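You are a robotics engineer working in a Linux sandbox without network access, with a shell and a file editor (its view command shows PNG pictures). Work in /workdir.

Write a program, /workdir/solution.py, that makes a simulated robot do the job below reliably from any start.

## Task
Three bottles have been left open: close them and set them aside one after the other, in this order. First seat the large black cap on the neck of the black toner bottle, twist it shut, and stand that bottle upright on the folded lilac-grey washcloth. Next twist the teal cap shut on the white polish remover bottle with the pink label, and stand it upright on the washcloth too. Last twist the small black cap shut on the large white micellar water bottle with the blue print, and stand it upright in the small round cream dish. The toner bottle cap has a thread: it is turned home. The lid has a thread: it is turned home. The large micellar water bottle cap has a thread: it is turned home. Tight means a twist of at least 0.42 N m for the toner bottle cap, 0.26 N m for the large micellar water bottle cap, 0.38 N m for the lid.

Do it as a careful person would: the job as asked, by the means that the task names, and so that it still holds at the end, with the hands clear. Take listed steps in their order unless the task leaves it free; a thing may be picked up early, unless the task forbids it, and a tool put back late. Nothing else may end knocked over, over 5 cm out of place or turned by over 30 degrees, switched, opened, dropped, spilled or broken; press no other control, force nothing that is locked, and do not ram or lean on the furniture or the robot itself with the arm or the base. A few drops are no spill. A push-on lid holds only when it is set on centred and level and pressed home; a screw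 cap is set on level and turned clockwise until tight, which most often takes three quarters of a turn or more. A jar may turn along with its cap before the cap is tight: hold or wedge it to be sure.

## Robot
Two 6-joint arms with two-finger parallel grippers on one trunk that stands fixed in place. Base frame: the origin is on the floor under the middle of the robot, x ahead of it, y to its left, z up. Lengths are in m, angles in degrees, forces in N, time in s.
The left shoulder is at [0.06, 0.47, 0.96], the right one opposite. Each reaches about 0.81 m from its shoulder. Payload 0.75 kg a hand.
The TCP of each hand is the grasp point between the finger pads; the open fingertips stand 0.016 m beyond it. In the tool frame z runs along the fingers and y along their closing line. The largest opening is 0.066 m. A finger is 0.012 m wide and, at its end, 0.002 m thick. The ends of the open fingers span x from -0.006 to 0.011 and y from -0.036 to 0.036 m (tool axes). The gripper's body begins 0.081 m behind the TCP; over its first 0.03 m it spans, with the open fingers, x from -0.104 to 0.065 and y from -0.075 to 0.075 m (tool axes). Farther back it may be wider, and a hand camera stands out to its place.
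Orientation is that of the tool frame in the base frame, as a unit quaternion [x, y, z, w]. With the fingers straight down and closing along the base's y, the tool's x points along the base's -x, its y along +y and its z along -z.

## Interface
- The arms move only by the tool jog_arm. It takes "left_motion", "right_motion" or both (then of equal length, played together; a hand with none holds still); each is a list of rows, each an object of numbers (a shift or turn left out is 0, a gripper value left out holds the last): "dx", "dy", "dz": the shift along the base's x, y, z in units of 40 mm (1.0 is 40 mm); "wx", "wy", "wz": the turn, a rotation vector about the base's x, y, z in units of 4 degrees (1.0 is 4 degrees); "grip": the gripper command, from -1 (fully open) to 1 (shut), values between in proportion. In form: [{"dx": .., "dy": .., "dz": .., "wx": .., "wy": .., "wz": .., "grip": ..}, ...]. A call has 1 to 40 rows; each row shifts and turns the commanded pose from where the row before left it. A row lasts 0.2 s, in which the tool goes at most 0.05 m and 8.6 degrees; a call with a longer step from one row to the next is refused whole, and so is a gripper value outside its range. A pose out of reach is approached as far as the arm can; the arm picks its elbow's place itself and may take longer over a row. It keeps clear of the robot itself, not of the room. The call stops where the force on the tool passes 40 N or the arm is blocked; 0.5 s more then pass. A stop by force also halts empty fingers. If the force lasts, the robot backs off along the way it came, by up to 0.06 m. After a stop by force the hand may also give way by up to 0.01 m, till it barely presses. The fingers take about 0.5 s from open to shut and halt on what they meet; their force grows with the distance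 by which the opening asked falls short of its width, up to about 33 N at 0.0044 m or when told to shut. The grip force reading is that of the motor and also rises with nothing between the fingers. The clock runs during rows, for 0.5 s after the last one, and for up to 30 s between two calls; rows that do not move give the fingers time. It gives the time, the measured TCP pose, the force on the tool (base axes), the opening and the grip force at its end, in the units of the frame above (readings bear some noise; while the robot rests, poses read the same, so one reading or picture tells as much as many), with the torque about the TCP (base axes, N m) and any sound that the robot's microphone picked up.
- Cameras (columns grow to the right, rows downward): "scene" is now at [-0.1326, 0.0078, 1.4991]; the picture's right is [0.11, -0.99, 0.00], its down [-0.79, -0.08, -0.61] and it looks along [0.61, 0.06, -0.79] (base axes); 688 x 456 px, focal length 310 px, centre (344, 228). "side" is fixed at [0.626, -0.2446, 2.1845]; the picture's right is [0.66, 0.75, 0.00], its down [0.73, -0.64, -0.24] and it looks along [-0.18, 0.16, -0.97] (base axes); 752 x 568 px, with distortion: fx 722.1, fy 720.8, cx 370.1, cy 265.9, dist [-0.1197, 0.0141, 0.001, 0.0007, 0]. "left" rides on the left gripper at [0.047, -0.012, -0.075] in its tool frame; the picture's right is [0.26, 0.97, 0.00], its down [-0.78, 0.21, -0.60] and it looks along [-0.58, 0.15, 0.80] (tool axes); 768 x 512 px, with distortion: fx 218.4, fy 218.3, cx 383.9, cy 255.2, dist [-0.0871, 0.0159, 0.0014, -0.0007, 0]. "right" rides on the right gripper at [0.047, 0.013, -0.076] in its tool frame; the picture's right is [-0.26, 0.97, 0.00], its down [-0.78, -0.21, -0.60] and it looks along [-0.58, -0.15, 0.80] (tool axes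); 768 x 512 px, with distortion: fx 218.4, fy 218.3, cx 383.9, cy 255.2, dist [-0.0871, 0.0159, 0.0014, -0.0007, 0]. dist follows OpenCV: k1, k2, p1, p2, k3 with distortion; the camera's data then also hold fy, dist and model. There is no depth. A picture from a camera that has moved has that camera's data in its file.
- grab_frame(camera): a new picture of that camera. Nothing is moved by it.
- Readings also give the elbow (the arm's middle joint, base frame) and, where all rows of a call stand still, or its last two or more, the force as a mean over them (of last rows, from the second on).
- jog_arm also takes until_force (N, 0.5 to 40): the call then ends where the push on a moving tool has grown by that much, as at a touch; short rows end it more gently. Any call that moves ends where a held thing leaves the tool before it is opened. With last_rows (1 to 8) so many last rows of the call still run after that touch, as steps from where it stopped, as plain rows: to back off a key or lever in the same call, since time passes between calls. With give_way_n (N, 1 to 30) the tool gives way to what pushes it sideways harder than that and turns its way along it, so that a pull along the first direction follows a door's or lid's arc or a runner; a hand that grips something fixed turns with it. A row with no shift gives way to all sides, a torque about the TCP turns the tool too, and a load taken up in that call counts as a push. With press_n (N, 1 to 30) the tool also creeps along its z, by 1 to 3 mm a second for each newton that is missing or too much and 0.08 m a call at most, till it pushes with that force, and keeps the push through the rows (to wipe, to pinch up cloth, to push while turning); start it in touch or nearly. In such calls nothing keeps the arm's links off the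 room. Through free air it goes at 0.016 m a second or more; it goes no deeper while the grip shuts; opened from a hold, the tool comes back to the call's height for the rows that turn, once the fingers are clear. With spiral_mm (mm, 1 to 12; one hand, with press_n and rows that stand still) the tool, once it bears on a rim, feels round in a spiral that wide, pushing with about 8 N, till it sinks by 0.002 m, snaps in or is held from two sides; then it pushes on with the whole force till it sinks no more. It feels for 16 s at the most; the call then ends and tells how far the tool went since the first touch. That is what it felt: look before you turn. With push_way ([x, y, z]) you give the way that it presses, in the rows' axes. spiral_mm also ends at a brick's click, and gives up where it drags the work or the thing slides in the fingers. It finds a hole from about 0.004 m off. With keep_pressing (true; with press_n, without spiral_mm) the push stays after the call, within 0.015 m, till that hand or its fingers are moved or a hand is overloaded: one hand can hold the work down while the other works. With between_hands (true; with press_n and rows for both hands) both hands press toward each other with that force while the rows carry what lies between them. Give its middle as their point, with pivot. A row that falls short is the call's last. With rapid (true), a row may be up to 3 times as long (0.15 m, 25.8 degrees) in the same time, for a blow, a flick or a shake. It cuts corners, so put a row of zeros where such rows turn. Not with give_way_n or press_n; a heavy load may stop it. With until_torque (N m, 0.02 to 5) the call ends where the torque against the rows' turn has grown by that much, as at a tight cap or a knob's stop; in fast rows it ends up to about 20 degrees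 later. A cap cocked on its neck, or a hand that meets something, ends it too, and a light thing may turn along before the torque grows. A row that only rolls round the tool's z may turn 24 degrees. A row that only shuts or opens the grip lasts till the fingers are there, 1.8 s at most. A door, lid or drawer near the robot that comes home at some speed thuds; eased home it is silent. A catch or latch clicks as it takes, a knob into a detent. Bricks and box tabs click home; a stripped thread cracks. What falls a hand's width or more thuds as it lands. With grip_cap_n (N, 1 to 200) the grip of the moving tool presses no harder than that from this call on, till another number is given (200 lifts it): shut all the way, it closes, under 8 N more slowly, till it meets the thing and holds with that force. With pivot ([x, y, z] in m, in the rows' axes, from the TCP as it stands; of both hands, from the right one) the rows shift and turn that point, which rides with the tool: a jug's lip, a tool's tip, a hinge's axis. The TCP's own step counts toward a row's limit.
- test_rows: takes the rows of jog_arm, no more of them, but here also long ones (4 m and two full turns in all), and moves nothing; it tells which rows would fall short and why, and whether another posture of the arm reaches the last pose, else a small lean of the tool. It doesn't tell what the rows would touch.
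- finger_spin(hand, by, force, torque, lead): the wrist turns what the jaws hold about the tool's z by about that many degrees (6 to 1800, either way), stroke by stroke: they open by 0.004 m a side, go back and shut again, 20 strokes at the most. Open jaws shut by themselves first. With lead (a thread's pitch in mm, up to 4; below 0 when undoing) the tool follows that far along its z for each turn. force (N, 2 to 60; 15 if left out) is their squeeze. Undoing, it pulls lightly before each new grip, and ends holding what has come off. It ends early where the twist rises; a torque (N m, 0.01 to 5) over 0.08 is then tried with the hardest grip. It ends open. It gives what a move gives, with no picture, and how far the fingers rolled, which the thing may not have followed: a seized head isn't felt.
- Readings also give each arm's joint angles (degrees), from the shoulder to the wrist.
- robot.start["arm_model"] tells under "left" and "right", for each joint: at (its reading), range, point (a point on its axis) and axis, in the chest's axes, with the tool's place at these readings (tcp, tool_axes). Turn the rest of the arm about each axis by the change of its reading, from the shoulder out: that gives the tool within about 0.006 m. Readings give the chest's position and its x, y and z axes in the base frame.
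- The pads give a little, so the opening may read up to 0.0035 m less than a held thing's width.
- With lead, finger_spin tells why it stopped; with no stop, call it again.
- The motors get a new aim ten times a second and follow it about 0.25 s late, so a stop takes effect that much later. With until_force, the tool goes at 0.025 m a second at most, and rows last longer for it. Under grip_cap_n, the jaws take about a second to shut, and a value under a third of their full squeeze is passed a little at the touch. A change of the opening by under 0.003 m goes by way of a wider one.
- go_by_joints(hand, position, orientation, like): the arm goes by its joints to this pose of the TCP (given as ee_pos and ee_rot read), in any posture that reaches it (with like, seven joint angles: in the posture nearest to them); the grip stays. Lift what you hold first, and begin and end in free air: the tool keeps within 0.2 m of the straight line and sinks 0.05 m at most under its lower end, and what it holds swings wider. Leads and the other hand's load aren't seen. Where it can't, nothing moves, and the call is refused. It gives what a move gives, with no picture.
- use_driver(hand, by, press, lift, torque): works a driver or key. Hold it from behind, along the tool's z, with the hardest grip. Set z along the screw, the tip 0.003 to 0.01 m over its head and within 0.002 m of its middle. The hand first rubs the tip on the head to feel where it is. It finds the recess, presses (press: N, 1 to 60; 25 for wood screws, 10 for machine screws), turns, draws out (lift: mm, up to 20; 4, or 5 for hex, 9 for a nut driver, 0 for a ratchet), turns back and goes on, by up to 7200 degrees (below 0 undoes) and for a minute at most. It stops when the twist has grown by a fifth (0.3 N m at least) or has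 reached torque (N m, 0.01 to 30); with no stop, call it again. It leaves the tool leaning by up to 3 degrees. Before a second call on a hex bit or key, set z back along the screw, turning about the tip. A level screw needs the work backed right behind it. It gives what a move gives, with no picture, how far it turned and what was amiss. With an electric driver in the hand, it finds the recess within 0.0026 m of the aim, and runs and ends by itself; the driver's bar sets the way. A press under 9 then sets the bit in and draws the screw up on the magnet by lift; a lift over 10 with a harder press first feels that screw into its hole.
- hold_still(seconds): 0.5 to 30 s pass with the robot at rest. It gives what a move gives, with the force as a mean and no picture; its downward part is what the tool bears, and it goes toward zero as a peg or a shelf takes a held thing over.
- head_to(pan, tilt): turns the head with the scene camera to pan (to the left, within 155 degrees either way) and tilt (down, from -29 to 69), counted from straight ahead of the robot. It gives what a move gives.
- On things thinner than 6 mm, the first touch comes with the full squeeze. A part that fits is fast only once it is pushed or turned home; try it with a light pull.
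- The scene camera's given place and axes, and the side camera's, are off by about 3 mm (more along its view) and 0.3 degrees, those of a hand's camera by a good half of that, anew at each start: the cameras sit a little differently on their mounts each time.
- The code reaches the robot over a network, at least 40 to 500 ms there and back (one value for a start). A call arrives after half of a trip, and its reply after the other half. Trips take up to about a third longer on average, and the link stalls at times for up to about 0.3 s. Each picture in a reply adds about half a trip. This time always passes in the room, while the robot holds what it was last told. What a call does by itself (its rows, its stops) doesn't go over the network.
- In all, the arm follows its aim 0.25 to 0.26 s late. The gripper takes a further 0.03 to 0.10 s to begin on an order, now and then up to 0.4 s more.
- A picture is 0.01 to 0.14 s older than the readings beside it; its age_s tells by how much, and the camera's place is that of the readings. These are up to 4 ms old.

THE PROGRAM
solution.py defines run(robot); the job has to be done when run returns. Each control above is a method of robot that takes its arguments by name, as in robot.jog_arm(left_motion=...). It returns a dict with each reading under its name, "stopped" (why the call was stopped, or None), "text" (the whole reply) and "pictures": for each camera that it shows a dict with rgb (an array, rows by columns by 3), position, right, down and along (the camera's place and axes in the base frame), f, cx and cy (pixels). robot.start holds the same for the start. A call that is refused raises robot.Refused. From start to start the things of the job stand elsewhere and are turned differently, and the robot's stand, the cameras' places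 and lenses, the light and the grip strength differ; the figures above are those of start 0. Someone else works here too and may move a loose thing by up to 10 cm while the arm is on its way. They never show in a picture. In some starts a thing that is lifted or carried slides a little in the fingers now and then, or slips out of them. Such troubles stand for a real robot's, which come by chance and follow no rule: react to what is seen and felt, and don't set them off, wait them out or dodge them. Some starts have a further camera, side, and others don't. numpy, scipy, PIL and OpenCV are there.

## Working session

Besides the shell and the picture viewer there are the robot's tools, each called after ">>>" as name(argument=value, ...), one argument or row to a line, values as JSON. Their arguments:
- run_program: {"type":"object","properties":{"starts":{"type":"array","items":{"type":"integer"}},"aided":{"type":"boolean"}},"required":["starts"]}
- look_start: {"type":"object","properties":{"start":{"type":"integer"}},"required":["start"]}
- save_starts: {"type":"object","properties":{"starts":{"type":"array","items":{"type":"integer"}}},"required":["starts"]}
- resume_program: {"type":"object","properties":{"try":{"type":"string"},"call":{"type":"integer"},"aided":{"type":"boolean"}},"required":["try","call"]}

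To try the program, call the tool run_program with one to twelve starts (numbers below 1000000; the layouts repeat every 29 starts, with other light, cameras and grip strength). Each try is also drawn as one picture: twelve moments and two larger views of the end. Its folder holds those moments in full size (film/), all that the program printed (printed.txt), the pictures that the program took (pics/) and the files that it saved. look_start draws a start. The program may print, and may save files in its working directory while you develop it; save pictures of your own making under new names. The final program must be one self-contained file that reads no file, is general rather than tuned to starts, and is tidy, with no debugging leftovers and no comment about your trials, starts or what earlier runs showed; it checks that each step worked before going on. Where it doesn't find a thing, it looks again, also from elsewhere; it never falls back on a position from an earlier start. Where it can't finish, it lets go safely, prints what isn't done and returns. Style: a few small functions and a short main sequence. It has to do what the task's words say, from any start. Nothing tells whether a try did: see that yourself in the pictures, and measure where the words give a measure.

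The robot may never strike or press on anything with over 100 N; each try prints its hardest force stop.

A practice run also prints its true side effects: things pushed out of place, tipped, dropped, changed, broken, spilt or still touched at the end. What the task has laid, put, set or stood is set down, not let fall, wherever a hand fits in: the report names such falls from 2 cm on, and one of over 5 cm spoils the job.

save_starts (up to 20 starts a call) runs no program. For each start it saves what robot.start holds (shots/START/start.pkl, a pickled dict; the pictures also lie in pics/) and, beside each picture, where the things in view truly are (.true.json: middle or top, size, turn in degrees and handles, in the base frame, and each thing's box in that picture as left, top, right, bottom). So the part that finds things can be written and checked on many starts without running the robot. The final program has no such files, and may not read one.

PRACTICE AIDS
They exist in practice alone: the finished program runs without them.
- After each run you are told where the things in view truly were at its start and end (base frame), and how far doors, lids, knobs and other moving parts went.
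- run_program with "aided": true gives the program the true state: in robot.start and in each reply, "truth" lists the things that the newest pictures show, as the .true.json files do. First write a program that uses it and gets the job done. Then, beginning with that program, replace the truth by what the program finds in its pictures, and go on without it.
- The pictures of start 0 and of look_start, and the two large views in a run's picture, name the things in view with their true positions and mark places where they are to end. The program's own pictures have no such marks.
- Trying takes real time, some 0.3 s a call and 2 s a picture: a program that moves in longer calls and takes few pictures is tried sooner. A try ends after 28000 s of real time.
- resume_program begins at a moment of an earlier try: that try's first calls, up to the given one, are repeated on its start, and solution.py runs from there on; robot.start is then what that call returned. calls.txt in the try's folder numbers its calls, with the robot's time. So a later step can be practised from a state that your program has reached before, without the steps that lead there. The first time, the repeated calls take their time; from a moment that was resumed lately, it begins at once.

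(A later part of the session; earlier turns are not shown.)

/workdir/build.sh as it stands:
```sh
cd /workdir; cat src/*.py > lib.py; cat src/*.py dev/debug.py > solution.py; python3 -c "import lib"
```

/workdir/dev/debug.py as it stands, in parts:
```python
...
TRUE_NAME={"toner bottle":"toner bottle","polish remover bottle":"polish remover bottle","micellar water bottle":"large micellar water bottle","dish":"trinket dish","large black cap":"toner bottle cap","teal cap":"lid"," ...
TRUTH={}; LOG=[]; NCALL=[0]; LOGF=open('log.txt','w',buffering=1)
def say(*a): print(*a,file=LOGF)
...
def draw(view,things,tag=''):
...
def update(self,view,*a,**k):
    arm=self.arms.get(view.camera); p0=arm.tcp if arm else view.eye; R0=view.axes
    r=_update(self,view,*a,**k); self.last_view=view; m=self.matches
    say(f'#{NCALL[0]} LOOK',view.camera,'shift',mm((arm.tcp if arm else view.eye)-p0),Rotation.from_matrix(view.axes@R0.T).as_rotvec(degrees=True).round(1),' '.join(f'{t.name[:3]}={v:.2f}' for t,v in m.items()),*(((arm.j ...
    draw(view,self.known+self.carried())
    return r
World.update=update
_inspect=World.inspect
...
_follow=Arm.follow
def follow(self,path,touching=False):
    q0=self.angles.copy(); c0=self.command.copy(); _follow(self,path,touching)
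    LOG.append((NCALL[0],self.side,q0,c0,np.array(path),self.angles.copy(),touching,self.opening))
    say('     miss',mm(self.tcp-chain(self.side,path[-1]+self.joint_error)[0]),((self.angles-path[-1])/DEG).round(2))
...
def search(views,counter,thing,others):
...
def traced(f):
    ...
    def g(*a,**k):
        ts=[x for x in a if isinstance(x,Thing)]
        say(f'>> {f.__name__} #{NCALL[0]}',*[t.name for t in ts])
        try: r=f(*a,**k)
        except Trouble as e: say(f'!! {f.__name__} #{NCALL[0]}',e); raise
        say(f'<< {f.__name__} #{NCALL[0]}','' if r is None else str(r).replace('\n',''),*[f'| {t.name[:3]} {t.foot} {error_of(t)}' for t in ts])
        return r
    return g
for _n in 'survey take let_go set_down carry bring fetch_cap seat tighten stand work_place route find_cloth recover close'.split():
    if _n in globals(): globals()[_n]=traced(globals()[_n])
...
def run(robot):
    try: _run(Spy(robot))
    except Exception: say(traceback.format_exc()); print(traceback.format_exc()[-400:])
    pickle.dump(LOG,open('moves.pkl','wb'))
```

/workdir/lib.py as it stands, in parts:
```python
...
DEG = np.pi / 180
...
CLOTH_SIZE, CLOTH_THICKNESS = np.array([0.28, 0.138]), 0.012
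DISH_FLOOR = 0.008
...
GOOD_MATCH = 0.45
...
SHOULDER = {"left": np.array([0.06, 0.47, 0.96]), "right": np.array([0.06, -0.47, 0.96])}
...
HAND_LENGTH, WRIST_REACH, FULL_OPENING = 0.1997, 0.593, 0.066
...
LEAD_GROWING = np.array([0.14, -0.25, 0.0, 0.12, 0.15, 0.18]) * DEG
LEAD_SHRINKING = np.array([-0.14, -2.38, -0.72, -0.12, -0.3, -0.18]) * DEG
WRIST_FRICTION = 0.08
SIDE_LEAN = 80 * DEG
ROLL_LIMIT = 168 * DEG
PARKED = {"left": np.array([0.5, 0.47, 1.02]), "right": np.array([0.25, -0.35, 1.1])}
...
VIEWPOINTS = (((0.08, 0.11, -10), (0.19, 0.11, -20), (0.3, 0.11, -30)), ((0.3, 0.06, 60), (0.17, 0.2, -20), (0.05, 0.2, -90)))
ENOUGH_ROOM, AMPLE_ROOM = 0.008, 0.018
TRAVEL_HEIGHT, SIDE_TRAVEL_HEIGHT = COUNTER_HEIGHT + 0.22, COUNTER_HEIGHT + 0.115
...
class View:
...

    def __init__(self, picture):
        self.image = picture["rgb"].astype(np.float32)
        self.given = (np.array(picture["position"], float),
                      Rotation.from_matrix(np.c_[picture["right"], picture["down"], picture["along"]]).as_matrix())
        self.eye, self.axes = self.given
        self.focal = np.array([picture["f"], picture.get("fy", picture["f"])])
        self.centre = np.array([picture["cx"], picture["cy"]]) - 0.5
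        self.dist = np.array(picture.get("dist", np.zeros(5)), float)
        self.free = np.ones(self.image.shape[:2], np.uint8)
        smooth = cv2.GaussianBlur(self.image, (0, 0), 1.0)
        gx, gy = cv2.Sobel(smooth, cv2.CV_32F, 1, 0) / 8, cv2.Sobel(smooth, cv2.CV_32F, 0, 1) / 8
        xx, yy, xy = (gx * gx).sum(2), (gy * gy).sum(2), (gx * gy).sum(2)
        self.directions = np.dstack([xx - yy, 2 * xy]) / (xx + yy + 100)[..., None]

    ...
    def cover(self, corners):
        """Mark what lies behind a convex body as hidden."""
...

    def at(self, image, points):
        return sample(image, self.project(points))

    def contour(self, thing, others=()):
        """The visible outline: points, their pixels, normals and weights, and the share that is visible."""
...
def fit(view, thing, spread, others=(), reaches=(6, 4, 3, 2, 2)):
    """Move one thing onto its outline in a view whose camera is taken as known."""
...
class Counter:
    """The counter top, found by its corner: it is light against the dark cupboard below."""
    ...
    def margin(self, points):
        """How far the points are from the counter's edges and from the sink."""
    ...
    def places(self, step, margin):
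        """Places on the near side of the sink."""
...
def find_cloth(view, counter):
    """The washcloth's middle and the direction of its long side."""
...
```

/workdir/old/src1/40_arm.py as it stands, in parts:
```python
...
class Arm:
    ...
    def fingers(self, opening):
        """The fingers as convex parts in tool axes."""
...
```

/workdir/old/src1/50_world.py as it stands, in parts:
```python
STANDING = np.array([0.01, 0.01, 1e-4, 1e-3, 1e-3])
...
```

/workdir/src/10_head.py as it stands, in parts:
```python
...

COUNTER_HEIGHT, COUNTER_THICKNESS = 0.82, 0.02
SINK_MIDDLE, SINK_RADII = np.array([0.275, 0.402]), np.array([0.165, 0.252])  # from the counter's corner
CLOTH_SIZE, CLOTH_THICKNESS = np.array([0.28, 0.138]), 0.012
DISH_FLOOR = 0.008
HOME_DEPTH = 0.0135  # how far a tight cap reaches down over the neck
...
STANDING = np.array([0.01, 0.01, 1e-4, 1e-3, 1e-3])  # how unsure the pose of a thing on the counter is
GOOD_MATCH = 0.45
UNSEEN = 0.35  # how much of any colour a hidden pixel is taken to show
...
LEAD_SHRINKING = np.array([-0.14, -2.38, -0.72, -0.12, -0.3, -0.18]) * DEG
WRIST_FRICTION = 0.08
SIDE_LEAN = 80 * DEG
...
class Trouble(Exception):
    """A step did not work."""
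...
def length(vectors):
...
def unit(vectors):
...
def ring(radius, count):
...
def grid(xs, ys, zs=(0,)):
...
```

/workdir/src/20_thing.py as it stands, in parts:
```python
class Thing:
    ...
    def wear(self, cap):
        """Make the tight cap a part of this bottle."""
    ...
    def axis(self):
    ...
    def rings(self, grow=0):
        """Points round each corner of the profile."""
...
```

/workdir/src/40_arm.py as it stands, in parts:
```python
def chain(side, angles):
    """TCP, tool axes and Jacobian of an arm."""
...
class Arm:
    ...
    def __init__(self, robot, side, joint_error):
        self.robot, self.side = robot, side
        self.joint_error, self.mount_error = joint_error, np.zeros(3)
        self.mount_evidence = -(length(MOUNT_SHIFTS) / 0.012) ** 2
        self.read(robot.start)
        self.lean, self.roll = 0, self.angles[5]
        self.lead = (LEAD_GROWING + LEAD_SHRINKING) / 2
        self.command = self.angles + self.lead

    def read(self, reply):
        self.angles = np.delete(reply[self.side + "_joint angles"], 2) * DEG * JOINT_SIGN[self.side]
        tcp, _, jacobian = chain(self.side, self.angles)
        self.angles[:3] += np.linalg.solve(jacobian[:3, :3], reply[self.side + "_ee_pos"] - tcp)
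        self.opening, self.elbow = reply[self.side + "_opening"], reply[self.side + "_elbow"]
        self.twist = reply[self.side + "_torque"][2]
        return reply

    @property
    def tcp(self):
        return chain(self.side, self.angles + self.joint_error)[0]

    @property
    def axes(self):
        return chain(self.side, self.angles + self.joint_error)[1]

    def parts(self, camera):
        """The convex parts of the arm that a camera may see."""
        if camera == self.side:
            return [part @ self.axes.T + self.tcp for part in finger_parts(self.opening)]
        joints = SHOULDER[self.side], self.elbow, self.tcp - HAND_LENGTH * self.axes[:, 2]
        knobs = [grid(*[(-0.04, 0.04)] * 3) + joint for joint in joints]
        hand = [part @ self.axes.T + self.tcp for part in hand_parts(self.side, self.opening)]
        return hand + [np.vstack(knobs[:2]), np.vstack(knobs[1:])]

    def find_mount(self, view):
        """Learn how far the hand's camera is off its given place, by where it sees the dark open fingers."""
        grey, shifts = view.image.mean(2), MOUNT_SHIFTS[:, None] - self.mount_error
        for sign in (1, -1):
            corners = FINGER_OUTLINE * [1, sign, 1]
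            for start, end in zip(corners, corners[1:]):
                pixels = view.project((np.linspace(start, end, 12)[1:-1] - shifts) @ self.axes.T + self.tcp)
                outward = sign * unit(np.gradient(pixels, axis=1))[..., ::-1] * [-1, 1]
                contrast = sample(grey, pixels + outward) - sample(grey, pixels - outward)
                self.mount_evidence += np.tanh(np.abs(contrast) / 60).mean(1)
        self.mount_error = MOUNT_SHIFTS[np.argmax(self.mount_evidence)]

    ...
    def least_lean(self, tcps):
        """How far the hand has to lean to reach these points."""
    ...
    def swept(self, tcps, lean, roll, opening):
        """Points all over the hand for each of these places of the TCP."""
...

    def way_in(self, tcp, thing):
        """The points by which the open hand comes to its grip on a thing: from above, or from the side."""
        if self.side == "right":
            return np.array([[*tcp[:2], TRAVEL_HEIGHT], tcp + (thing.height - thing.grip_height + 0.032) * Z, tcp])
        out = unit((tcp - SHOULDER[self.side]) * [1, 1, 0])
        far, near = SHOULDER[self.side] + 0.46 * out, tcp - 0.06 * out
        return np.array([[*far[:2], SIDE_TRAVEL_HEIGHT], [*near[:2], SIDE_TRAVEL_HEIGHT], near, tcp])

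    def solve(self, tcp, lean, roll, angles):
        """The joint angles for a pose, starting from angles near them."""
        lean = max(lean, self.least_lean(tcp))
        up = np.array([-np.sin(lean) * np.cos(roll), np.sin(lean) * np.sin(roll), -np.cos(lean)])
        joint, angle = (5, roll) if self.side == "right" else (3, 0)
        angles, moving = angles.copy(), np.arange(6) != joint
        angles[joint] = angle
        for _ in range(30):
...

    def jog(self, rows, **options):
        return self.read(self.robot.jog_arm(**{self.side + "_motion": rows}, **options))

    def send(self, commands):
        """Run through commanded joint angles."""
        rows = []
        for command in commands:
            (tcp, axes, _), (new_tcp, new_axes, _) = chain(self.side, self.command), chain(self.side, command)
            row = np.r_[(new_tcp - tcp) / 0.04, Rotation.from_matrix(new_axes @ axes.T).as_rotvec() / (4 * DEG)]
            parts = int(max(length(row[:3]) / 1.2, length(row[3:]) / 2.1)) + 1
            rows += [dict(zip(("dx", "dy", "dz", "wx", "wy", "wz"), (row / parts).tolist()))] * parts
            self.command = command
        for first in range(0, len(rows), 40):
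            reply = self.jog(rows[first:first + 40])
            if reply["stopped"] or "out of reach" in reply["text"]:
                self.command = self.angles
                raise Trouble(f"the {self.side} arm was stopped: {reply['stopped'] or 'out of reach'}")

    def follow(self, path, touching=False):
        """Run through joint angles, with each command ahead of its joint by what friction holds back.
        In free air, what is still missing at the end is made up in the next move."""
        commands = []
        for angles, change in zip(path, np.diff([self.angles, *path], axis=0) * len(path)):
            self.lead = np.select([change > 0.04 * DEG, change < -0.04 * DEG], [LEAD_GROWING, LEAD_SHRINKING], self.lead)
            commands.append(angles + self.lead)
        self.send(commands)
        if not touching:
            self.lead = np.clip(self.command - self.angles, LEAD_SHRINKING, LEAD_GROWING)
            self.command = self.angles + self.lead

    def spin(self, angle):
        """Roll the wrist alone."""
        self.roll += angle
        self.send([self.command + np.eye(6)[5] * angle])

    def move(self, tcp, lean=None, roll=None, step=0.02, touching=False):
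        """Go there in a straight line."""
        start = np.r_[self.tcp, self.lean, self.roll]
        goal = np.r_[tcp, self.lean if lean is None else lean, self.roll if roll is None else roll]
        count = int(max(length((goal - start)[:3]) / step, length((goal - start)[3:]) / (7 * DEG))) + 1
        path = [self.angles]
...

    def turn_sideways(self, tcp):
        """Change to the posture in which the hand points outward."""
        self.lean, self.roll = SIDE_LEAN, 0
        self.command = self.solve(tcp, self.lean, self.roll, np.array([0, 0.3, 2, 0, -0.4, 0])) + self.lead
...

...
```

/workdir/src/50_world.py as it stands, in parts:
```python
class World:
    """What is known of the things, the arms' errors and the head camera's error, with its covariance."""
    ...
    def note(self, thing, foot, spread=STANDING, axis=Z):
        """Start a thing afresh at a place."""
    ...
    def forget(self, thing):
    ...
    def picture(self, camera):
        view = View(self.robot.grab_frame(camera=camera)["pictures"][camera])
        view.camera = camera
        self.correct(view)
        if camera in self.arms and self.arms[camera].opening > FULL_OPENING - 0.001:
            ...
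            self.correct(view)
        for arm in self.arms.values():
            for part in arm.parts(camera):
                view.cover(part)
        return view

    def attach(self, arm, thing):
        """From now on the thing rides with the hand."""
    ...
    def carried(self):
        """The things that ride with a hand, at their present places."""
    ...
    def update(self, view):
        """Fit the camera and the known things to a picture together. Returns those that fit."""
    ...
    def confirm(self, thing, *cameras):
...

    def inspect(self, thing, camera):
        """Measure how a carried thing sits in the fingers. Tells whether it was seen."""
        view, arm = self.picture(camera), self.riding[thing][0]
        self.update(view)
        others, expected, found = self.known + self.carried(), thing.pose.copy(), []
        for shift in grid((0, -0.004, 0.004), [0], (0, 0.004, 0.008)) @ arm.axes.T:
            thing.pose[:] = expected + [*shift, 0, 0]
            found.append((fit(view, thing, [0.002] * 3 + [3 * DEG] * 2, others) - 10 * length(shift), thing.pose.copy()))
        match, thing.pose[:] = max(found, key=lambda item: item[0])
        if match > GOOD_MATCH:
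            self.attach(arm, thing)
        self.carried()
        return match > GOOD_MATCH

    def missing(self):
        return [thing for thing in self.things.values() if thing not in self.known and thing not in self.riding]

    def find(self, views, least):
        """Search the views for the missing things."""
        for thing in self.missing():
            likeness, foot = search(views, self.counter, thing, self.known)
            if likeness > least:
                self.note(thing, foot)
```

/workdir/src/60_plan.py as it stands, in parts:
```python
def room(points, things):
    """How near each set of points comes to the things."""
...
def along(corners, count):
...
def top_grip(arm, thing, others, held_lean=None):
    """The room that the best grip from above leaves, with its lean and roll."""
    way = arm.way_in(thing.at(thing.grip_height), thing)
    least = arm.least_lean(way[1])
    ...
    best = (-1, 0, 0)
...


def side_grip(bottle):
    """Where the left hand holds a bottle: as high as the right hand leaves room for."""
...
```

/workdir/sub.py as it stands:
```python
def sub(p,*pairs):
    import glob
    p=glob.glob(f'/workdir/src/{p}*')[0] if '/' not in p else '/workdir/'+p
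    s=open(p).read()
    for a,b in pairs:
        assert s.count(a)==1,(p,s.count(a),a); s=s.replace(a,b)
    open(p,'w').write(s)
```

View /workdir/v.png

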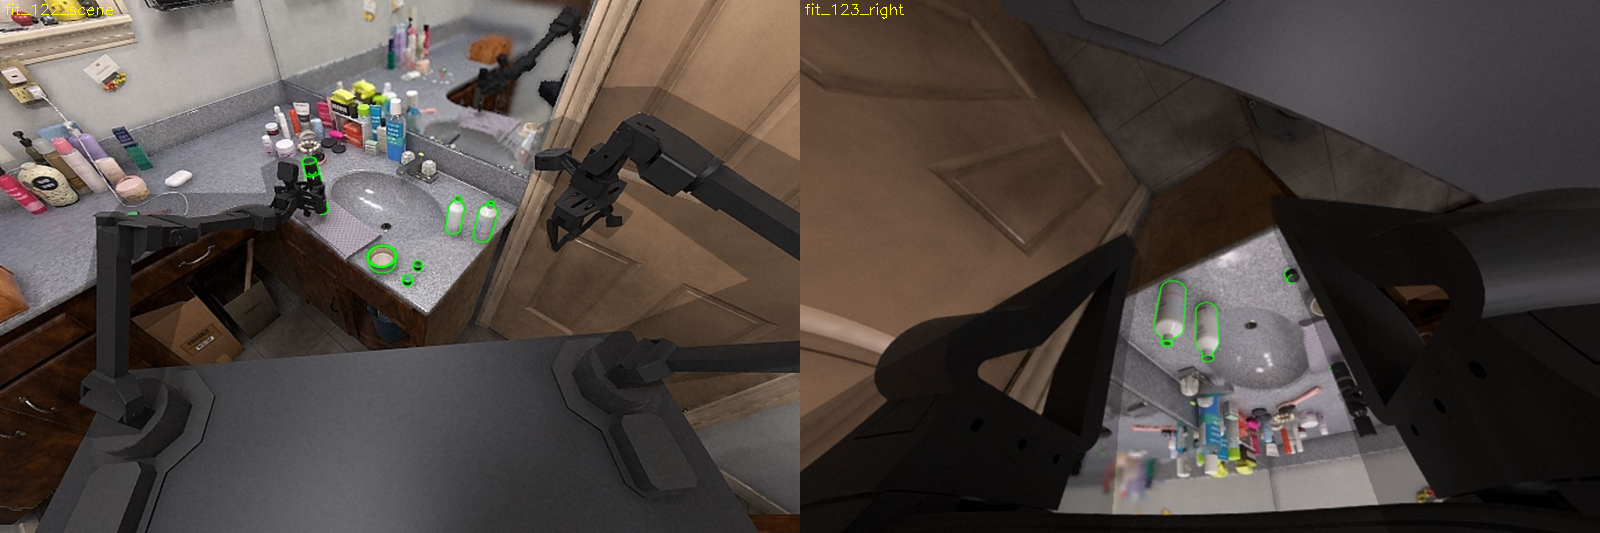

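```bash
cd /workdir && cat > src/70_steps.py <<'E'
def get_ready(world):
    """Clear the head's view, turn the left hand sideways, and find the counter."""
    world.robot.head_to(pan=-5, tilt=50)
    world.right.park()
    if not world.left.lean:
        world.left.move([0.33, 0.4, 1.1], roll=0, step=0.04)
        world.left.turn_sideways(PARKED["left"])
    view = world.picture("scene")
    world.counter = Counter(view)
    world.find([view], PLAIN_TO_SEE)


def survey(world):
    """Look over the counter, and search afresh for each thing that is not where it was."""
    views = [world.picture("scene")]
    seen = world.update(views[0])
    for viewpoints in VIEWPOINTS:
        for *place, roll in viewpoints:
            world.right.move(world.counter.corner + world.counter.axes @ [*place, 0.25], 0, roll * DEG, step=0.04)
            views.append(world.picture("right"))
            seen |= world.update(views[-1])
        world.known = [thing for thing in world.known if thing in seen]
        world.find(views, 0)
        seen |= set(world.known)
        if not world.missing():
            return
    raise Trouble("not found: " + ", ".join(thing.name for thing in world.missing()))


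def destination(world, spot):
    """Where a bottle is to stand: in the dish, or at a spot along the washcloth."""
    if spot == "dish":
        world.confirm(world.things[spot], "scene", "right")
        return world.things[spot].at(DISH_FLOOR)
    middle, lengthways = find_cloth(world.picture("scene"), world.counter)
    return middle + spot * lengthways


def take(world, arm, thing, lean=SIDE_LEAN, roll=0):
    """Bring the open hand to the thing, watching it on the way, and grip it."""
    arm.busy_with = thing
    for stage in range(len(arm.way_in(thing)) - 1):
        arm.move(arm.way_in(thing)[stage], lean, roll)
        world.confirm(thing, arm.side, "right", "scene")
    arm.settle(arm.way_in(thing)[-2])
    world.confirm(thing, arm.side, "right", "scene")
    arm.settle(arm.way_in(thing)[-1])
    arm.grip(2 * thing.radius + 0.006, 2 * thing.radius, 0)
    arm.check_grip()
    arm.relax()


def pick_up(world, thing):
    """Grip the thing from above with the right hand."""
    take(world, world.right, thing, *top_grip(world.right, thing, world.besides(thing))[1:])
    world.attach(world.right, thing)


def let_go(arm):
    """Open the hand and draw it back."""
    arm.relax()
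    arm.grip(arm.opening + 0.005, arm.opening + 0.011, FULL_OPENING)
    for point in arm.way_out(arm.tcp):
        arm.move(point)
    arm.busy_with = None


def carry(world, arm, goal):
    """Carry the held thing to just above goal."""
    thing = arm.busy_with
    roll = top_grip(arm, thing.moved(goal), world.known, arm.lean)[2] if arm is world.right else 0
    for point, rolled in zip(route(world, arm, goal, roll), np.linspace(arm.roll, roll, 3)):
        arm.move(point, roll=rolled, step=0.012)
        arm.check_grip()


def set_down(world, arm, place):
    """Lower the held thing on to a place until it bears there, and let go."""
    thing = arm.busy_with
    world.inspect(thing, "right" if arm is world.right else "scene")
    tcp = arm.tcp + place - thing.foot
    arm.settle([*tcp[:2], arm.tcp[2]])
    arm.settle(tcp + 0.008 * Z)
    arm.press()
    arm.check_grip()
    world.carried()
    world.note(thing, [*thing.foot[:2], place[2]])
    let_go(arm)


def bring(world, thing, place):
    """Move a thing with the right hand, unless it stands at the place already."""
    if length(place - thing.foot) > 0:
        pick_up(world, thing)
        carry(world, world.right, place)
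        set_down(world, world.right, place)
        world.confirm(thing, "right", "scene")


def fetch_cap(world, bottle, cap):
    """Pick up the cap and hold it high beside the neck, where the camera sees both."""
    right = world.right
    pick_up(world, cap)
    right.move([*right.tcp[:2], TRAVEL_HEIGHT])
    beside = bottle.foot - 0.03 * right.outward(bottle.foot)
    right.move([*beside[:2], TRAVEL_HEIGHT], roll=-ROLL_LIMIT)
    right.check_grip()
    world.confirm(bottle, "right", "scene")


def seat(world, bottle, cap):
    """Set the cap on the neck of the held bottle."""
    right = world.right
    world.note(bottle, bottle.foot, [0.002, 0.002, 0.0005, DEG, DEG])
    right.move([*right.tcp[:2], bottle.at(bottle.mouth + cap.grip_height + 0.022)[2]])
    world.confirm(bottle, "right", "left")
    for gap in (0.012, 0.004):
        if not world.inspect(cap, "right") or cap.axis[2] < np.cos(6 * DEG):
            raise Trouble(f"the {cap.name} has slipped")
        right.settle(right.tcp + bottle.at(bottle.mouth + gap) - cap.foot)
    for spiral in (0, 4, 6):
        if spiral:
            right.press(spiral_mm=spiral)
        right.press()
        world.inspect(cap, "right")
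        if cap.foot[2] < bottle.at(bottle.mouth - 0.006)[2]:
            return
    raise Trouble(f"the {cap.name} did not go over the neck")


def tighten(arm, cap, twist):
    """Turn the cap clockwise until it takes the twist. If it jams early or never takes it, turn it off again."""
    first, reached = arm.roll, 0
    arm.spin(ROLL_LIMIT - first, press_n=LIGHT_PUSH, until_torque=0.15)
    if arm.roll - first > np.pi:
        for _ in range(min(12, int((ROLL_LIMIT - arm.roll) / (4 * DEG)))):
            arm.spin(4 * DEG)
            reached = max(reached, arm.twist - WRIST_FRICTION)
            if reached > twist + TWIST_MARGIN:
                break
    if reached < twist:
        arm.spin(first - arm.roll)
        raise Trouble(f"the {cap.name} did not screw home")


def close(world, bottle, cap, twist):
    """Close the bottle. The left hand keeps hold of it."""
    bring(world, cap, pick_place(world, cap))
    bring(world, bottle, work_place(world, bottle, cap))
    fetch_cap(world, bottle, cap)
    take(world, world.left, bottle)
    seat(world, bottle, cap)
    tighten(world.right, cap, twist)
    world.join(bottle, cap)
    let_go(world.right)


def stand(world, bottle, spot):
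    """Stand the closed bottle at its spot."""
    left = world.left
    if not left.busy_with:
        bring(world, bottle, work_place(world, bottle))
    world.right.park()
    if not left.busy_with:
        take(world, left, bottle)
    place = world.places[spot]
    world.attach(left, bottle)
    carry(world, left, place)
    if length(destination(world, spot) - place) > 0.02:
        raise Trouble(f"the place for the {bottle.name} has moved")
    set_down(world, left, world.places[spot] if spot != "dish" else world.things[spot].at(DISH_FLOOR))


def free_hands(world):
    """Set down whatever the hands hold, and park them."""
    for arm in (world.left, world.right):
        thing = arm.busy_with
        if thing in world.riding and arm.holds():
            place = free_place(world, arm)
            carry(world, arm, place)
            set_down(world, arm, place)
        elif thing:
            world.forget(thing)
            let_go(arm)
        arm.park()


def unfinished(world):
    """The steps of the job whose bottle does not stand closed at its spot."""
    world.places = {spot: destination(world, spot) for *_, spot in JOB}
    return [step for step in JOB if not world.things[step[0]].closed or length(world.things[step[0]].foot - world.places[step[3]]) > 0.03]


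def run(robot):
    world, steps = World(robot), JOB
    for _ in range(ROUNDS):
        try:
            if not world.counter:
                get_ready(world)
            free_hands(world)
            survey(world)
            steps = unfinished(world)
            if not steps:
                break
            bottle, cap, twist, spot = steps[0]
            if cap in world.things:
                close(world, world.things[bottle], world.things[cap], twist)
            stand(world, world.things[bottle], spot)
        except (Trouble, robot.Refused) as trouble:
            print("Trouble:", trouble)
    free_hands(world)
    for bottle, *_ in steps:
        print("Not done:", bottle)


E
cat > e2.py <<'E'
from sub import sub
sub('10',
('CLOTH_SIZE, CLOTH_THICKNESS = np.array([0.28, 0.138]), 0.012\nDISH_FLOOR = 0.008','CLOTH_SIZE, CLOTH_THICKNESS = np.array([0.28, 0.138]), 0.009\nDISH_FLOOR = 0.005'),
('COUNTER_HEIGHT, COUNTER_THICKNESS =','''# Bottle, cap, twist, and the spot where the bottle ends: so far along the washcloth from its middle, or the dish.
JOB = (("toner bottle", "large black cap", 0.42, 0.07),
       ("polish remover bottle", "teal cap", 0.38, -0.01),
       ("micellar water bottle", "small black cap", 0.26, "dish"))
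ROUNDS = 8

COUNTER_HEIGHT, COUNTER_THICKNESS ='''),
('GOOD_MATCH = 0.45','GOOD_MATCH, PLAIN_TO_SEE = 0.45, 0.28'),
('WRIST_FRICTION = 0.08','WRIST_FRICTION, TWIST_MARGIN, LIGHT_PUSH = 0.1, 0.12, 4'))
s=open('src/40_arm.py').read()
a=s.index('    def way_in('); b=s.index('    def solve(')
s=s[:a]+'''    def outward(self, point):
        return unit((point - SHOULDER[self.side]) * [1, 1, 0])

    def way_out(self, tcp):
        """The points by which the open hand draws back from there: the right one upward, the left one sideways."""
        if self.side == "right":
            return np.array([[*tcp[:2], TRAVEL_HEIGHT]])
        distance = length((tcp - SHOULDER[self.side])[:2])
        near, far = (SHOULDER[self.side] + reach * self.outward(tcp) for reach in (max(0.46, distance - 0.06), 0.46))
        return np.array([[*near[:2], tcp[2]], [*near[:2], SIDE_TRAVEL_HEIGHT], [*far[:2], SIDE_TRAVEL_HEIGHT]])

    def way_in(self, thing):
        """The points by which the open hand comes to grip a thing.
        The left hand holds a bottle as high as the right one leaves room for."""
        if self.side == "right":
            return np.array([*self.way_out(thing.foot), thing.at(thing.height + 0.032), thing.at(thing.grip_height)])
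        tcp = thing.at(thing.mouth - 0.058)
        return np.array([*self.way_out(tcp)[::-1], tcp])

'''+s[b:]
a=s.index('    def jog('); b=s.index('    def turn_sideways(')
s=s[:a]+'''    def jog(self, rows, **options):
        """Play rows. A call without options is meant to run to its end."""
        reply = self.read(self.robot.jog_arm(**{self.side + "_motion": rows}, **options))
        if reply["stopped"] or "out of reach" in reply["text"]:
            self.command = self.angles
            if not options:
                raise Trouble(reply["stopped"] or f"the {self.side} hand is at the end of its reach")

    def send(self, commands, **options):
        """Run through commanded joint angles."""
        rows = []
        for command in commands:
            (tcp, axes, _), (new_tcp, new_axes, _) = chain(self.side, self.command), chain(self.side, command)
            row = np.r_[(new_tcp - tcp) / 0.04, Rotation.from_matrix(new_axes @ axes.T).as_rotvec() / (4 * DEG)]
            parts = int(max(length(row[:3]) / 1.2, length(row[3:]) / 2.13)) + 1
            rows += [dict(zip(("dx", "dy", "dz", "wx", "wy", "wz"), (row / parts).tolist()))] * parts
            self.command = command
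        for first in range(0, len(rows), 40):
            self.jog(rows[first:first + 40], **options)

    def follow(self, path):
        """Run through joint angles, with each command ahead of its joint by what friction holds back.
        What is still missing at the end is made up in the next move."""
        commands = []
        for angles, change in zip(path, np.diff([self.angles, *path], axis=0) * len(path)):
            self.lead = np.select([change > 0.04 * DEG, change < -0.04 * DEG], [LEAD_GROWING, LEAD_SHRINKING], self.lead)
            commands.append(angles + self.lead)
        self.send(commands)
        self.lead = np.clip(self.command - self.angles, LEAD_SHRINKING, LEAD_GROWING)
        self.command = self.angles + self.lead

    def spin(self, angle, **options):
        """Roll the wrist alone."""
        count = min(40, int(abs(angle) / (8 * DEG)) + 1)
        self.send(np.linspace(self.command, self.command + np.eye(6)[5] * angle, count + 1)[1:], **options)

    def move(self, tcp, lean=None, roll=None, step=0.02):
        """Go there in a straight line."""
        start = np.r_[self.tcp, self.lean, self.roll]
        goal = np.r_[tcp, self.lean if lean is None else lean, self.roll if roll is None else roll]
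        count = int(max(length((goal - start)[:3]) / step, length((goal - start)[3:]) / (7 * DEG))) + 1
        path = [self.angles]
        for pose in np.linspace(start, goal, count + 1)[1:]:
            path.append(self.solve(pose[:3], *pose[3:], path[-1]))
        self.lean = goal[3]
        self.follow(path[1:])

    def settle(self, tcp):
        """Go there, and repeat short moves until the TCP rests within a millimetre."""
        for _ in range(5):
            if length((tcp - self.tcp) * [1, 1, 0.6]) < 0.001:
                break
            self.move(tcp, step=0.008)

    def park(self):
        self.move(PARKED[self.side], SIDE_LEAN * (self.side == "left"), 0, step=0.04)

    def press(self, **options):
        """Sink until the hand bears on something with a light push."""
        self.jog([{}] * 12, press_n=LIGHT_PUSH, push_way=[0, 0, -1], **options)

    def relax(self):
        """Stop pushing."""
        self.lead = (LEAD_GROWING + LEAD_SHRINKING) / 2
        self.follow([self.angles] * 2)

'''+s[b:]
s=s.rstrip('\n')+'''

    def holds(self):
        return -0.008 < self.opening - 2 * self.busy_with.radius < 0.002

    def check_grip(self):
        if not self.holds():
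            raise Trouble(f"the {self.side} hand does not hold the {self.busy_with.name}")


'''
open('src/40_arm.py','w').write(s)
sub('40',('self.lean, self.roll = 0, self.angles[5]','self.lean, self.busy_with = 0, None'),
('''    def parts(self, camera):''','''    @property
    def roll(self):
        return 0 if self.side == "left" and self.lean else self.angles[5]

    def parts(self, camera):'''),
('self.lean, self.roll = SIDE_LEAN, 0','self.lean = SIDE_LEAN'),
('np.tanh(np.abs(contrast) / 60).mean(1)','np.sqrt(np.abs(contrast) / 60).mean(1)'),
('outward = sign * unit','outward = 0.7 * unit'))
s=open('src/50_world.py').read()
a=s.index('    def inspect(')
s=s[:a]+'''    def inspect(self, thing, camera):
        """Measure how a carried thing sits in the fingers. Tells whether it was seen."""
        view, arm = self.picture(camera), self.riding[thing][0]
        self.update(view)
        view.hide([arm])
        others, expected, found = self.known + self.carried(), thing.pose.copy(), []
        for slide in grid((0, -0.004, 0.004), [0]) @ arm.axes.T - grid([0], [0], (0, 0.005, 0.01))[:, None]:
          for shift in slide:
            thing.pose[:] = expected + [*shift, 0, 0]
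            match = fit(view, thing, [0.0015] * 3 + [3 * DEG] * 2, others)
            found.append((match - 20 * length(thing.foot - expected[:3]), match, thing.pose.copy()))
        _, match, thing.pose[:] = max(found, key=lambda item: item[0])
        if match > GOOD_MATCH:
            self.attach(arm, thing)
        self.carried()
        return match > GOOD_MATCH

    def missing(self):
        return [thing for thing in self.things.values() if thing not in self.known and thing not in self.riding]

    def besides(self, *things):
        return [thing for thing in self.known if thing not in things]

    def join(self, bottle, cap):
        self.forget(self.things.pop(cap.name))
        bottle.wear(cap)

    def find(self, views, least):
        """Search the views for the missing things. A find counts if its outline fits in the best view of it."""
        for thing in self.missing():
            likeness, foot = search(views, self.counter, thing, self.known)
            twin = thing.moved(foot)
            view = max(views, key=lambda view: view.contour(twin, self.known)[3].sum())
            if likeness > least and fit(view, twin, STANDING, self.known) > GOOD_MATCH:
                self.note(thing, twin.foot)


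'''
open('src/50_world.py','w').write(s)
sub('50',('''        for arm in self.arms.values():
            for part in arm.parts(camera):
                view.cover(part)
''','''        view.hide(self.arms.values())
'''),
('''["pictures"][camera])
        view.camera = camera
''','''["pictures"][camera], camera)
'''))
sub('30',('''    def __init__(self, picture):
        self.image =''','''    def __init__(self, picture, camera):
        self.camera, self.image = camera,'''),
('''    def at(self, image, points):''','''    def hide(self, arms):
        """Mark what lies behind these arms as hidden, and nothing else."""
        self.free[:] = 1
        for arm in arms:
            for part in arm.parts(self.camera):
                self.cover(part)

    def at(self, image, points):'''))
s=open('src/60_plan.py').read()
a=s.index('def side_grip(')
s=s[:a]+'''def side_room(arm, bottle, others):
    """The room that the grip from the side leaves."""
    way = arm.way_in(bottle)
    if arm.least_lean(way[-1]) > SIDE_LEAN - 20 * DEG:
        return -1
    return room(arm.swept(along(way, 5), SIDE_LEAN, 0, FULL_OPENING), others).min()


def best_place(world, thing, room_at):
    """Where a thing should stand: where it does if there is enough room, else the roomiest place near it."""
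    best = room_at(thing) if thing in world.known else -1, thing.foot
    if best[0] > ENOUGH_ROOM:
        return thing.foot
    for place in sorted(world.counter.places(0.01, thing.radius + 0.015), key=lambda place: length(place - thing.foot)):
        moved = thing.moved(place)
        left = room(moved.rings(), world.besides(thing))
        if left > best[0] + 0.001:
            left = min(left, room_at(moved))
        if left > best[0] + 0.001:
            best = left, place
        if left >= AMPLE_ROOM:
            break
    if best[0] < 0:
        raise Trouble(f"there is no room for the {thing.name}")
    return best[1]


def pick_place(world, cap):
    """Where the cap can be picked up with the fingers straight down."""
    return best_place(world, cap, lambda moved: top_grip(world.right, moved, world.besides(cap), 0)[0])


def work_place(world, bottle, cap=None):
    """Where the left hand can hold the bottle, and the right one can fetch its cap and twist it on."""
    right, others = world.right, world.besides(bottle, cap)
    lean = top_grip(right, bottle, world.besides(bottle))[1]

    def room_at(moved):
        top = moved.at(moved.mouth + 0.02)
        if cap and right.least_lean(top + cap.grip_height * Z) > 0:
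            return -1
        rooms = [side_room(world.left, moved, others)]
        if cap:
            rooms.append(room(np.r_[ring(0.04, 20) + top - 0.03 * Z, ring(0.08, 40) + top + 0.03 * Z], others))
            rooms.append(top_grip(right, cap, others + [moved], 0)[0])
        if moved is not bottle:
            rooms.append(top_grip(right, moved, world.besides(bottle), lean)[0])
        return min(rooms)

    return best_place(world, bottle, room_at)


def free_place(world, arm):
    """Where the hand can set down what it holds."""
    world.carried()
    if arm is world.left:
        return best_place(world, arm.busy_with, lambda moved: side_room(arm, moved, world.known))
    return best_place(world, arm.busy_with, lambda moved: top_grip(arm, moved, world.known, arm.lean)[0])


def route(world, arm, goal, roll):
    """TCP points by which the held thing gets over goal: low, short, above the counter and clear of the things."""
    world.carried()
    thing = arm.busy_with
    grip, best, height = arm.tcp - thing.foot, (np.inf, None), thing.foot[2] - COUNTER_HEIGHT
    for lift in (0.032, 0.052) if height < 0.07 else (0.185,):
        for via in [(thing.foot + goal) / 2, *world.counter.places(0.03, 0)]:
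            corners = np.array([[*point[:2], COUNTER_HEIGHT + lift] for point in (thing.foot, via, goal)])
            feet = along(corners, 12)
            cost = length(np.diff(corners, axis=0)).sum() + 4 * lift - 2 * min(world.counter.margin(feet).min(), 0.03)
            if cost < best[0]:
                hand = arm.swept(feet + grip, arm.lean, np.linspace(arm.roll, roll, len(feet)), arm.opening)
                rooms = np.minimum(room(hand, world.known), room(feet[:, None] + thing.rings() - thing.foot, world.known))
                cost += 1000 * ((AMPLE_ROOM - rooms) ** 2).sum()
            if cost < best[0]:
                best = cost, corners + grip
    return best[1]


'''
open('src/60_plan.py','w').write(s)
sub('60',('arm.way_in(thing.at(thing.grip_height), thing)','arm.way_in(thing)'))
sub('dev/debug.py',('def follow(self,path,touching=False):','def follow(self,path,touching=False):'),('_follow(self,path,touching)','_follow(self,path)'),
('recover close','free_hands close pick_place free_place'),
("    draw(view,self.known+self.carried())\n","""    draw(view,self.known+self.carried())
    VIEWS.append(dict(n=NCALL[0],cam=view.camera,eye=view.eye,axes=view.axes,focal=view.focal,centre=view.centre,dist=view.dist,img=cv2.imencode('.png',view.image.astype(np.uint8),[16,1])[1],free=cv2.imencode('.png',view.free)[1],known=copy.deepcopy(self.known),carried=copy.deepcopy(self.carried()),truth=dict(TRUTH),tcp={k:(a.tcp,a.axes,a.opening) for k,a in self.arms.items()}))
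"""),
("TRUTH={};","VIEWS=[]; TRUTH={};"),
("    pickle.dump(LOG,","    pickle.dump([dict(v,known=[t.__dict__ for t in v['known']],carried=[t.__dict__ for t in v['carried']]) for v in VIEWS],open('looks.pkl','wb'))\n    pickle.dump(LOG,"),
("print(traceback.format_exc()[-400:])","print('CRASH',traceback.format_exc()[-150:])"),
("ts=[x for x in a if isinstance(x,Thing)]","ts=[x for x in a if isinstance(x,Thing)] or [x.busy_with for x in a if isinstance(x,Arm) and x.busy_with]"))
E
python3 e2.py && sh build.sh
```

```text
(no output)
```

>>> run_program(
  starts=[2,3,4,6],
  aided=true,
)

```text
start 2: the program ran to its end; ended at 448 s after 297 calls; force stops 7, the hardest at 40 N; side effects: micellar is still touched; picture: runs/017_start2/film.png
truly, at the start (base frame, m): toner bottle middle [0.332, -0.162, 0.898], turned -173.0 degrees; washcloth middle [0.554, 0.141, 0.825], its own corners [[0.618, 0.286, 0.823], [0.403, 0.107, 0.823], [0.405, 0.1, 0.829], [0.62, 0.28, 0.829]], 53% lying open; polish remover bottle middle [0.432, -0.186, 0.886], turned -140.0 degrees; large micellar water bottle middle [0.483, -0.322, 0.887], turned -123.0 degrees; trinket dish middle [0.385, -0.015, 0.837], turned 132.0 degrees; large micellar water bottle cap middle [0.361, -0.106, 0.829], turned -135.0 degrees; toner bottle cap middle [0.269, -0.113, 0.84], turned -135.0 degrees; lid middle [0.311, -0.071, 0.829], turned -135.0 degrees; latch bolt middle [0.574, -0.585, 0.977], slid to -0.0 (shut 0.0, open 0.013); door knob middle [0.534, -0.626, 0.977], turned to -0.0 degrees (shut 0.0, open 50.0)
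truly, at the end (base frame, m): toner bottle middle [0.615, 0.187, 0.906], turned -136.0 degrees; washcloth middle [0.555, 0.141, 0.825], its own corners [[0.62, 0.286, 0.823], [0.404, 0.107, 0.823], [0.407, 0.101, 0.829], [0.621, 0.28, 0.829]], 52% lying open; polish remover bottle middle [0.543, 0.138, 0.895], turned -105.0 degrees; large micellar water bottle middle [0.412, -0.208, 0.907], turned -104.0 degrees; trinket dish middle [0.385, -0.015, 0.837], turned 132.0 degrees; large micellar water bottle cap middle [0.412, -0.207, 0.97], turned 102.0 degrees; lid middle [0.542, 0.138, 0.956], turned -170.0 degrees; cold tap middle [0.812, -0.202, 0.866], turned to 0.0 degrees (shut 0.0, open 120.0); door knob middle [0.534, -0.626, 0.977], turned to -0.0 degrees (shut 0.0, open 50.0)
truly, parts that move: latch bolt slides from 0 (shut) to 13 (open) mm: -0 at the start, -0 to -0 on the way, -0 at the end; door knob turns from 0 (shut) to 50 (open) degrees: -0 at the start, -0 to -0 on the way, -0 at the end; cold tap turns from 0 (shut) to 120 (open) degrees: 0 at the start, 0 to 0 on the way, 0 at the end; hot tap turns from 0 (shut) to 120 (open) degrees: 0 at the start, 0 to 0 on the way, 0 at the end; floss box lid turns from 0 (shut) to 110 (open) degrees: -0 at the start, -0 to -0 on the way, -0 at the end; bronzer compact lid turns from 0 (shut) to 110 (open) degrees: -0 at the start, -0 to -0 on the way, -0 at the end
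Trouble: stopped in row 2 (left hand): the force on the tool passed its limit at 40 N (the readings are from after the stop); the commanded pose is now the measured one
Trouble: stopped in row 2 (left hand): the force on the tool passed its limit at 40 N (the readings are from after the stop); the commanded pose is now the measured one
Trouble: stopped in row 2 (left hand): the force on the tool passed its limit at 40 N (the readings are from after the stop); the commanded pose is now the measured one
Trouble: stopped in row 2 (left hand): the force on the tool passed its limit at 40 N (the readings are from after the stop); the commanded pose is now the measured one
Trouble: stopped in row 1 (left hand): the force on the tool passed its limit at 40 N (the readings are from after the stop); the commanded pose is now the measured one
Trouble: stopped in row 1 (left hand): the force on the tool passed its limit at 40 N (the readings are from after the stop); the commanded pose is now the measured one
CRASH  row 1 (left hand): the force on the tool passed its limit at 40 N (the readings are from after the stop); the commanded pose is now the measured one

start 3: the program ran to its end; ended at 270 s after 145 calls; force stops 2, the hardest at 47 N; side effects: nail remover tipped; spilled 53 ml or g; something was spilt; picture: runs/017_start3/film.png
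truly, at the start (base frame, m): toner bottle middle [0.351, -0.132, 0.898], turned -162.0 degrees; washcloth middle [0.589, 0.177, 0.825], its own corners [[0.654, 0.322, 0.823], [0.438, 0.142, 0.823], [0.441, 0.136, 0.829], [0.656, 0.316, 0.829]], 53% lying open; polish remover bottle middle [0.485, -0.14, 0.886], turned -108.0 degrees; large micellar water bottle middle [0.527, -0.291, 0.887], turned -171.0 degrees; trinket dish middle [0.435, 0.022, 0.837], turned -84.0 degrees; lid middle [0.346, -0.035, 0.829], turned -135.0 degrees; toner bottle cap middle [0.304, -0.078, 0.84], turned -135.0 degrees; large micellar water bottle cap middle [0.396, -0.071, 0.829], turned -135.0 degrees; door knob middle [0.57, -0.591, 0.977], turned to -0.0 degrees (shut 0.0, open 50.0)
truly, at the end (base frame, m): toner bottle middle [0.351, -0.132, 0.898], turned -162.0 degrees; washcloth middle [0.589, 0.177, 0.825], its own corners [[0.654, 0.322, 0.823], [0.438, 0.142, 0.823], [0.441, 0.136, 0.829], [0.656, 0.316, 0.829]], 53% lying open; polish remover bottle middle [0.467, -0.205, 0.843], turned -1.0 degrees; large micellar water bottle middle [0.527, -0.291, 0.887], turned -171.0 degrees; trinket dish middle [0.435, 0.022, 0.837], turned -84.0 degrees; large micellar water bottle cap middle [0.396, -0.071, 0.829], turned -135.0 degrees; door knob middle [0.57, -0.591, 0.977], turned to -0.0 degrees (shut 0.0, open 50.0); lid middle [0.346, -0.035, 0.829], turned -135.0 degrees
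truly, parts that move: door knob turns from 0 (shut) to 50 (open) degrees: -0 at the start, -0 to -0 on the way, -0 at the end; cold tap turns from 0 (shut) to 120 (open) degrees: 0 at the start, 0 to 0 on the way, 0 at the end; hot tap turns from 0 (shut) to 120 (open) degrees: 0 at the start, 0 to 0 on the way, 0 at the end
Trouble: stopped in row 4 (right hand): the force on the tool passed its limit at 47 N (the readings are from after the stop); the commanded pose is now the measured one
Trouble: stopped in row 13 (right hand): the force on the tool passed its limit at 40 N (the readings are from after the stop); the commanded pose is now the measured one
Trouble: not found: polish remover bottle
Trouble: not found: polish remover bottle
Trouble: not found: polish remover bottle
Trouble: not found: polish remover bottle
Trouble: not found: polish remover bottle
Trouble: not found: polish remover bottle
Not done: toner bottle
Not done: polish remover bottle
Not done: micellar water bottle

start 4: the program ran to its end; ended at 280 s after 199 calls; force stops 0; side effects: washcloth on the floor; washcloth was pushed out of place; picture: runs/017_start4/film.png
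truly, at the start (base frame, m): toner bottle middle [0.317, -0.163, 0.898], turned 54.0 degrees; washcloth middle [0.554, 0.141, 0.825], its own corners [[0.618, 0.286, 0.823], [0.403, 0.107, 0.823], [0.405, 0.1, 0.829], [0.62, 0.28, 0.829]], 53% lying open; polish remover bottle middle [0.461, -0.198, 0.886], turned 0.0 degrees; large micellar water bottle middle [0.501, -0.285, 0.887], turned -134.0 degrees; trinket dish middle [0.388, -0.001, 0.837], turned 81.0 degrees; lid middle [0.311, -0.071, 0.829], turned -135.0 degrees; toner bottle cap middle [0.269, -0.113, 0.84], turned -135.0 degrees; large micellar water bottle cap middle [0.361, -0.106, 0.829], turned -135.0 degrees; door knob middle [0.534, -0.626, 0.977], turned to -0.0 degrees (shut 0.0, open 50.0)
truly, at the end (base frame, m): toner bottle middle [0.539, 0.112, 0.898], turned 88.0 degrees; washcloth middle [0.585, 0.31, 0.013], its own corners [[0.457, 0.248, 0.012], [0.687, 0.391, 0.033], [0.719, 0.395, 0.015], [0.472, 0.284, 0.013]], 34% lying open; polish remover bottle middle [0.461, -0.198, 0.886], turned 0.0 degrees; large micellar water bottle middle [0.501, -0.285, 0.887], turned -134.0 degrees; trinket dish middle [0.388, -0.001, 0.837], turned 81.0 degrees; toner bottle cap middle [0.539, 0.112, 0.983], turned 113.0 degrees; large micellar water bottle cap middle [0.361, -0.106, 0.829], turned -135.0 degrees; lid middle [0.311, -0.071, 0.829], turned -135.0 degrees; door knob middle [0.534, -0.626, 0.977], turned to -0.0 degrees (shut 0.0, open 50.0); fitness watch middle [0.657, 0.835, 0.829], turned -75.0 degrees
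truly, parts that move: door knob turns from 0 (shut) to 50 (open) degrees: -0 at the start, -0 to -0 on the way, -0 at the end; cold tap turns from 0 (shut) to 120 (open) degrees: 0 at the start, 0 to 0 on the way, 0 at the end; hot tap turns from 0 (shut) to 120 (open) degrees: 0 at the start, 0 to 0 on the way, 0 at the end; floss box lid turns from 0 (shut) to 110 (open) degrees: -0 at the start, -0 to -0 on the way, -0 at the end
Trouble: the washcloth was not found
Trouble: the washcloth was not found
Trouble: the washcloth was not found
Trouble: the washcloth was not found
Trouble: the washcloth was not found
Trouble: the washcloth was not found
Trouble: the washcloth was not found
Trouble: the washcloth was not found
Not done: toner bottle
Not done: polish remover bottle
Not done: micellar water bottle

start 6: the program ran to its end; ended at 299 s after 167 calls; force stops 1, the hardest at 40 N; side effects: toner tipped; toner on the floor; picture: runs/017_start6/film.png
truly, at the start (base frame, m): toner bottle middle [0.372, -0.168, 0.898], turned 67.0 degrees; washcloth middle [0.589, 0.177, 0.825], its own corners [[0.654, 0.322, 0.823], [0.438, 0.142, 0.823], [0.441, 0.136, 0.829], [0.656, 0.316, 0.829]], 53% lying open; polish remover bottle middle [0.506, -0.206, 0.886], turned -23.0 degrees; large micellar water bottle middle [0.542, -0.317, 0.887], turned -107.0 degrees; trinket dish middle [0.458, -0.018, 0.837], turned 37.0 degrees; toner bottle cap middle [0.304, -0.078, 0.84], turned -135.0 degrees; lid middle [0.346, -0.035, 0.829], turned -135.0 degrees; large micellar water bottle cap middle [0.396, -0.071, 0.829], turned -135.0 degrees
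truly, at the end (base frame, m): toner bottle middle [0.096, -0.402, 0.022], turned 130.0 degrees; washcloth middle [0.589, 0.177, 0.825], its own corners [[0.654, 0.322, 0.823], [0.438, 0.142, 0.823], [0.441, 0.136, 0.829], [0.656, 0.316, 0.829]], 53% lying open; polish remover bottle middle [0.506, -0.206, 0.886], turned -23.0 degrees; large micellar water bottle middle [0.542, -0.317, 0.887], turned -107.0 degrees; trinket dish middle [0.458, -0.018, 0.837], turned 37.0 degrees; toner bottle cap middle [0.398, -0.146, 0.839], turned 128.0 degrees; large micellar water bottle cap middle [0.396, -0.071, 0.829], turned -135.0 degrees; door knob middle [0.57, -0.591, 0.977], turned to -0.0 degrees (shut 0.0, open 50.0); lid middle [0.346, -0.035, 0.829], turned -135.0 degrees
truly, parts that move: door knob turns from 0 (shut) to 50 (open) degrees: -0 at the start, -0 to -0 on the way, -0 at the end; cold tap turns from 0 (shut) to 120 (open) degrees: 0 at the start, 0 to 0 on the way, 0 at the end; hot tap turns from 0 (shut) to 120 (open) degrees: 0 at the start, 0 to 0 on the way, 0 at the end
Trouble: the large black cap has slipped
Trouble: stopped in row 12 (right hand): the force on the tool passed its limit at 40 N (the readings are from after the stop); the commanded pose is now the measured one
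Trouble: not found: toner bottle, large black cap
Trouble: not found: toner bottle, large black cap
Trouble: not found: toner bottle, large black cap
Trouble: not found: toner bottle, large black cap
Trouble: not found: toner bottle, large black cap
Trouble: not found: toner bottle, large black cap
Not done: toner bottle
Not done: polish remover bottle
Not done: micellar water bottle
```

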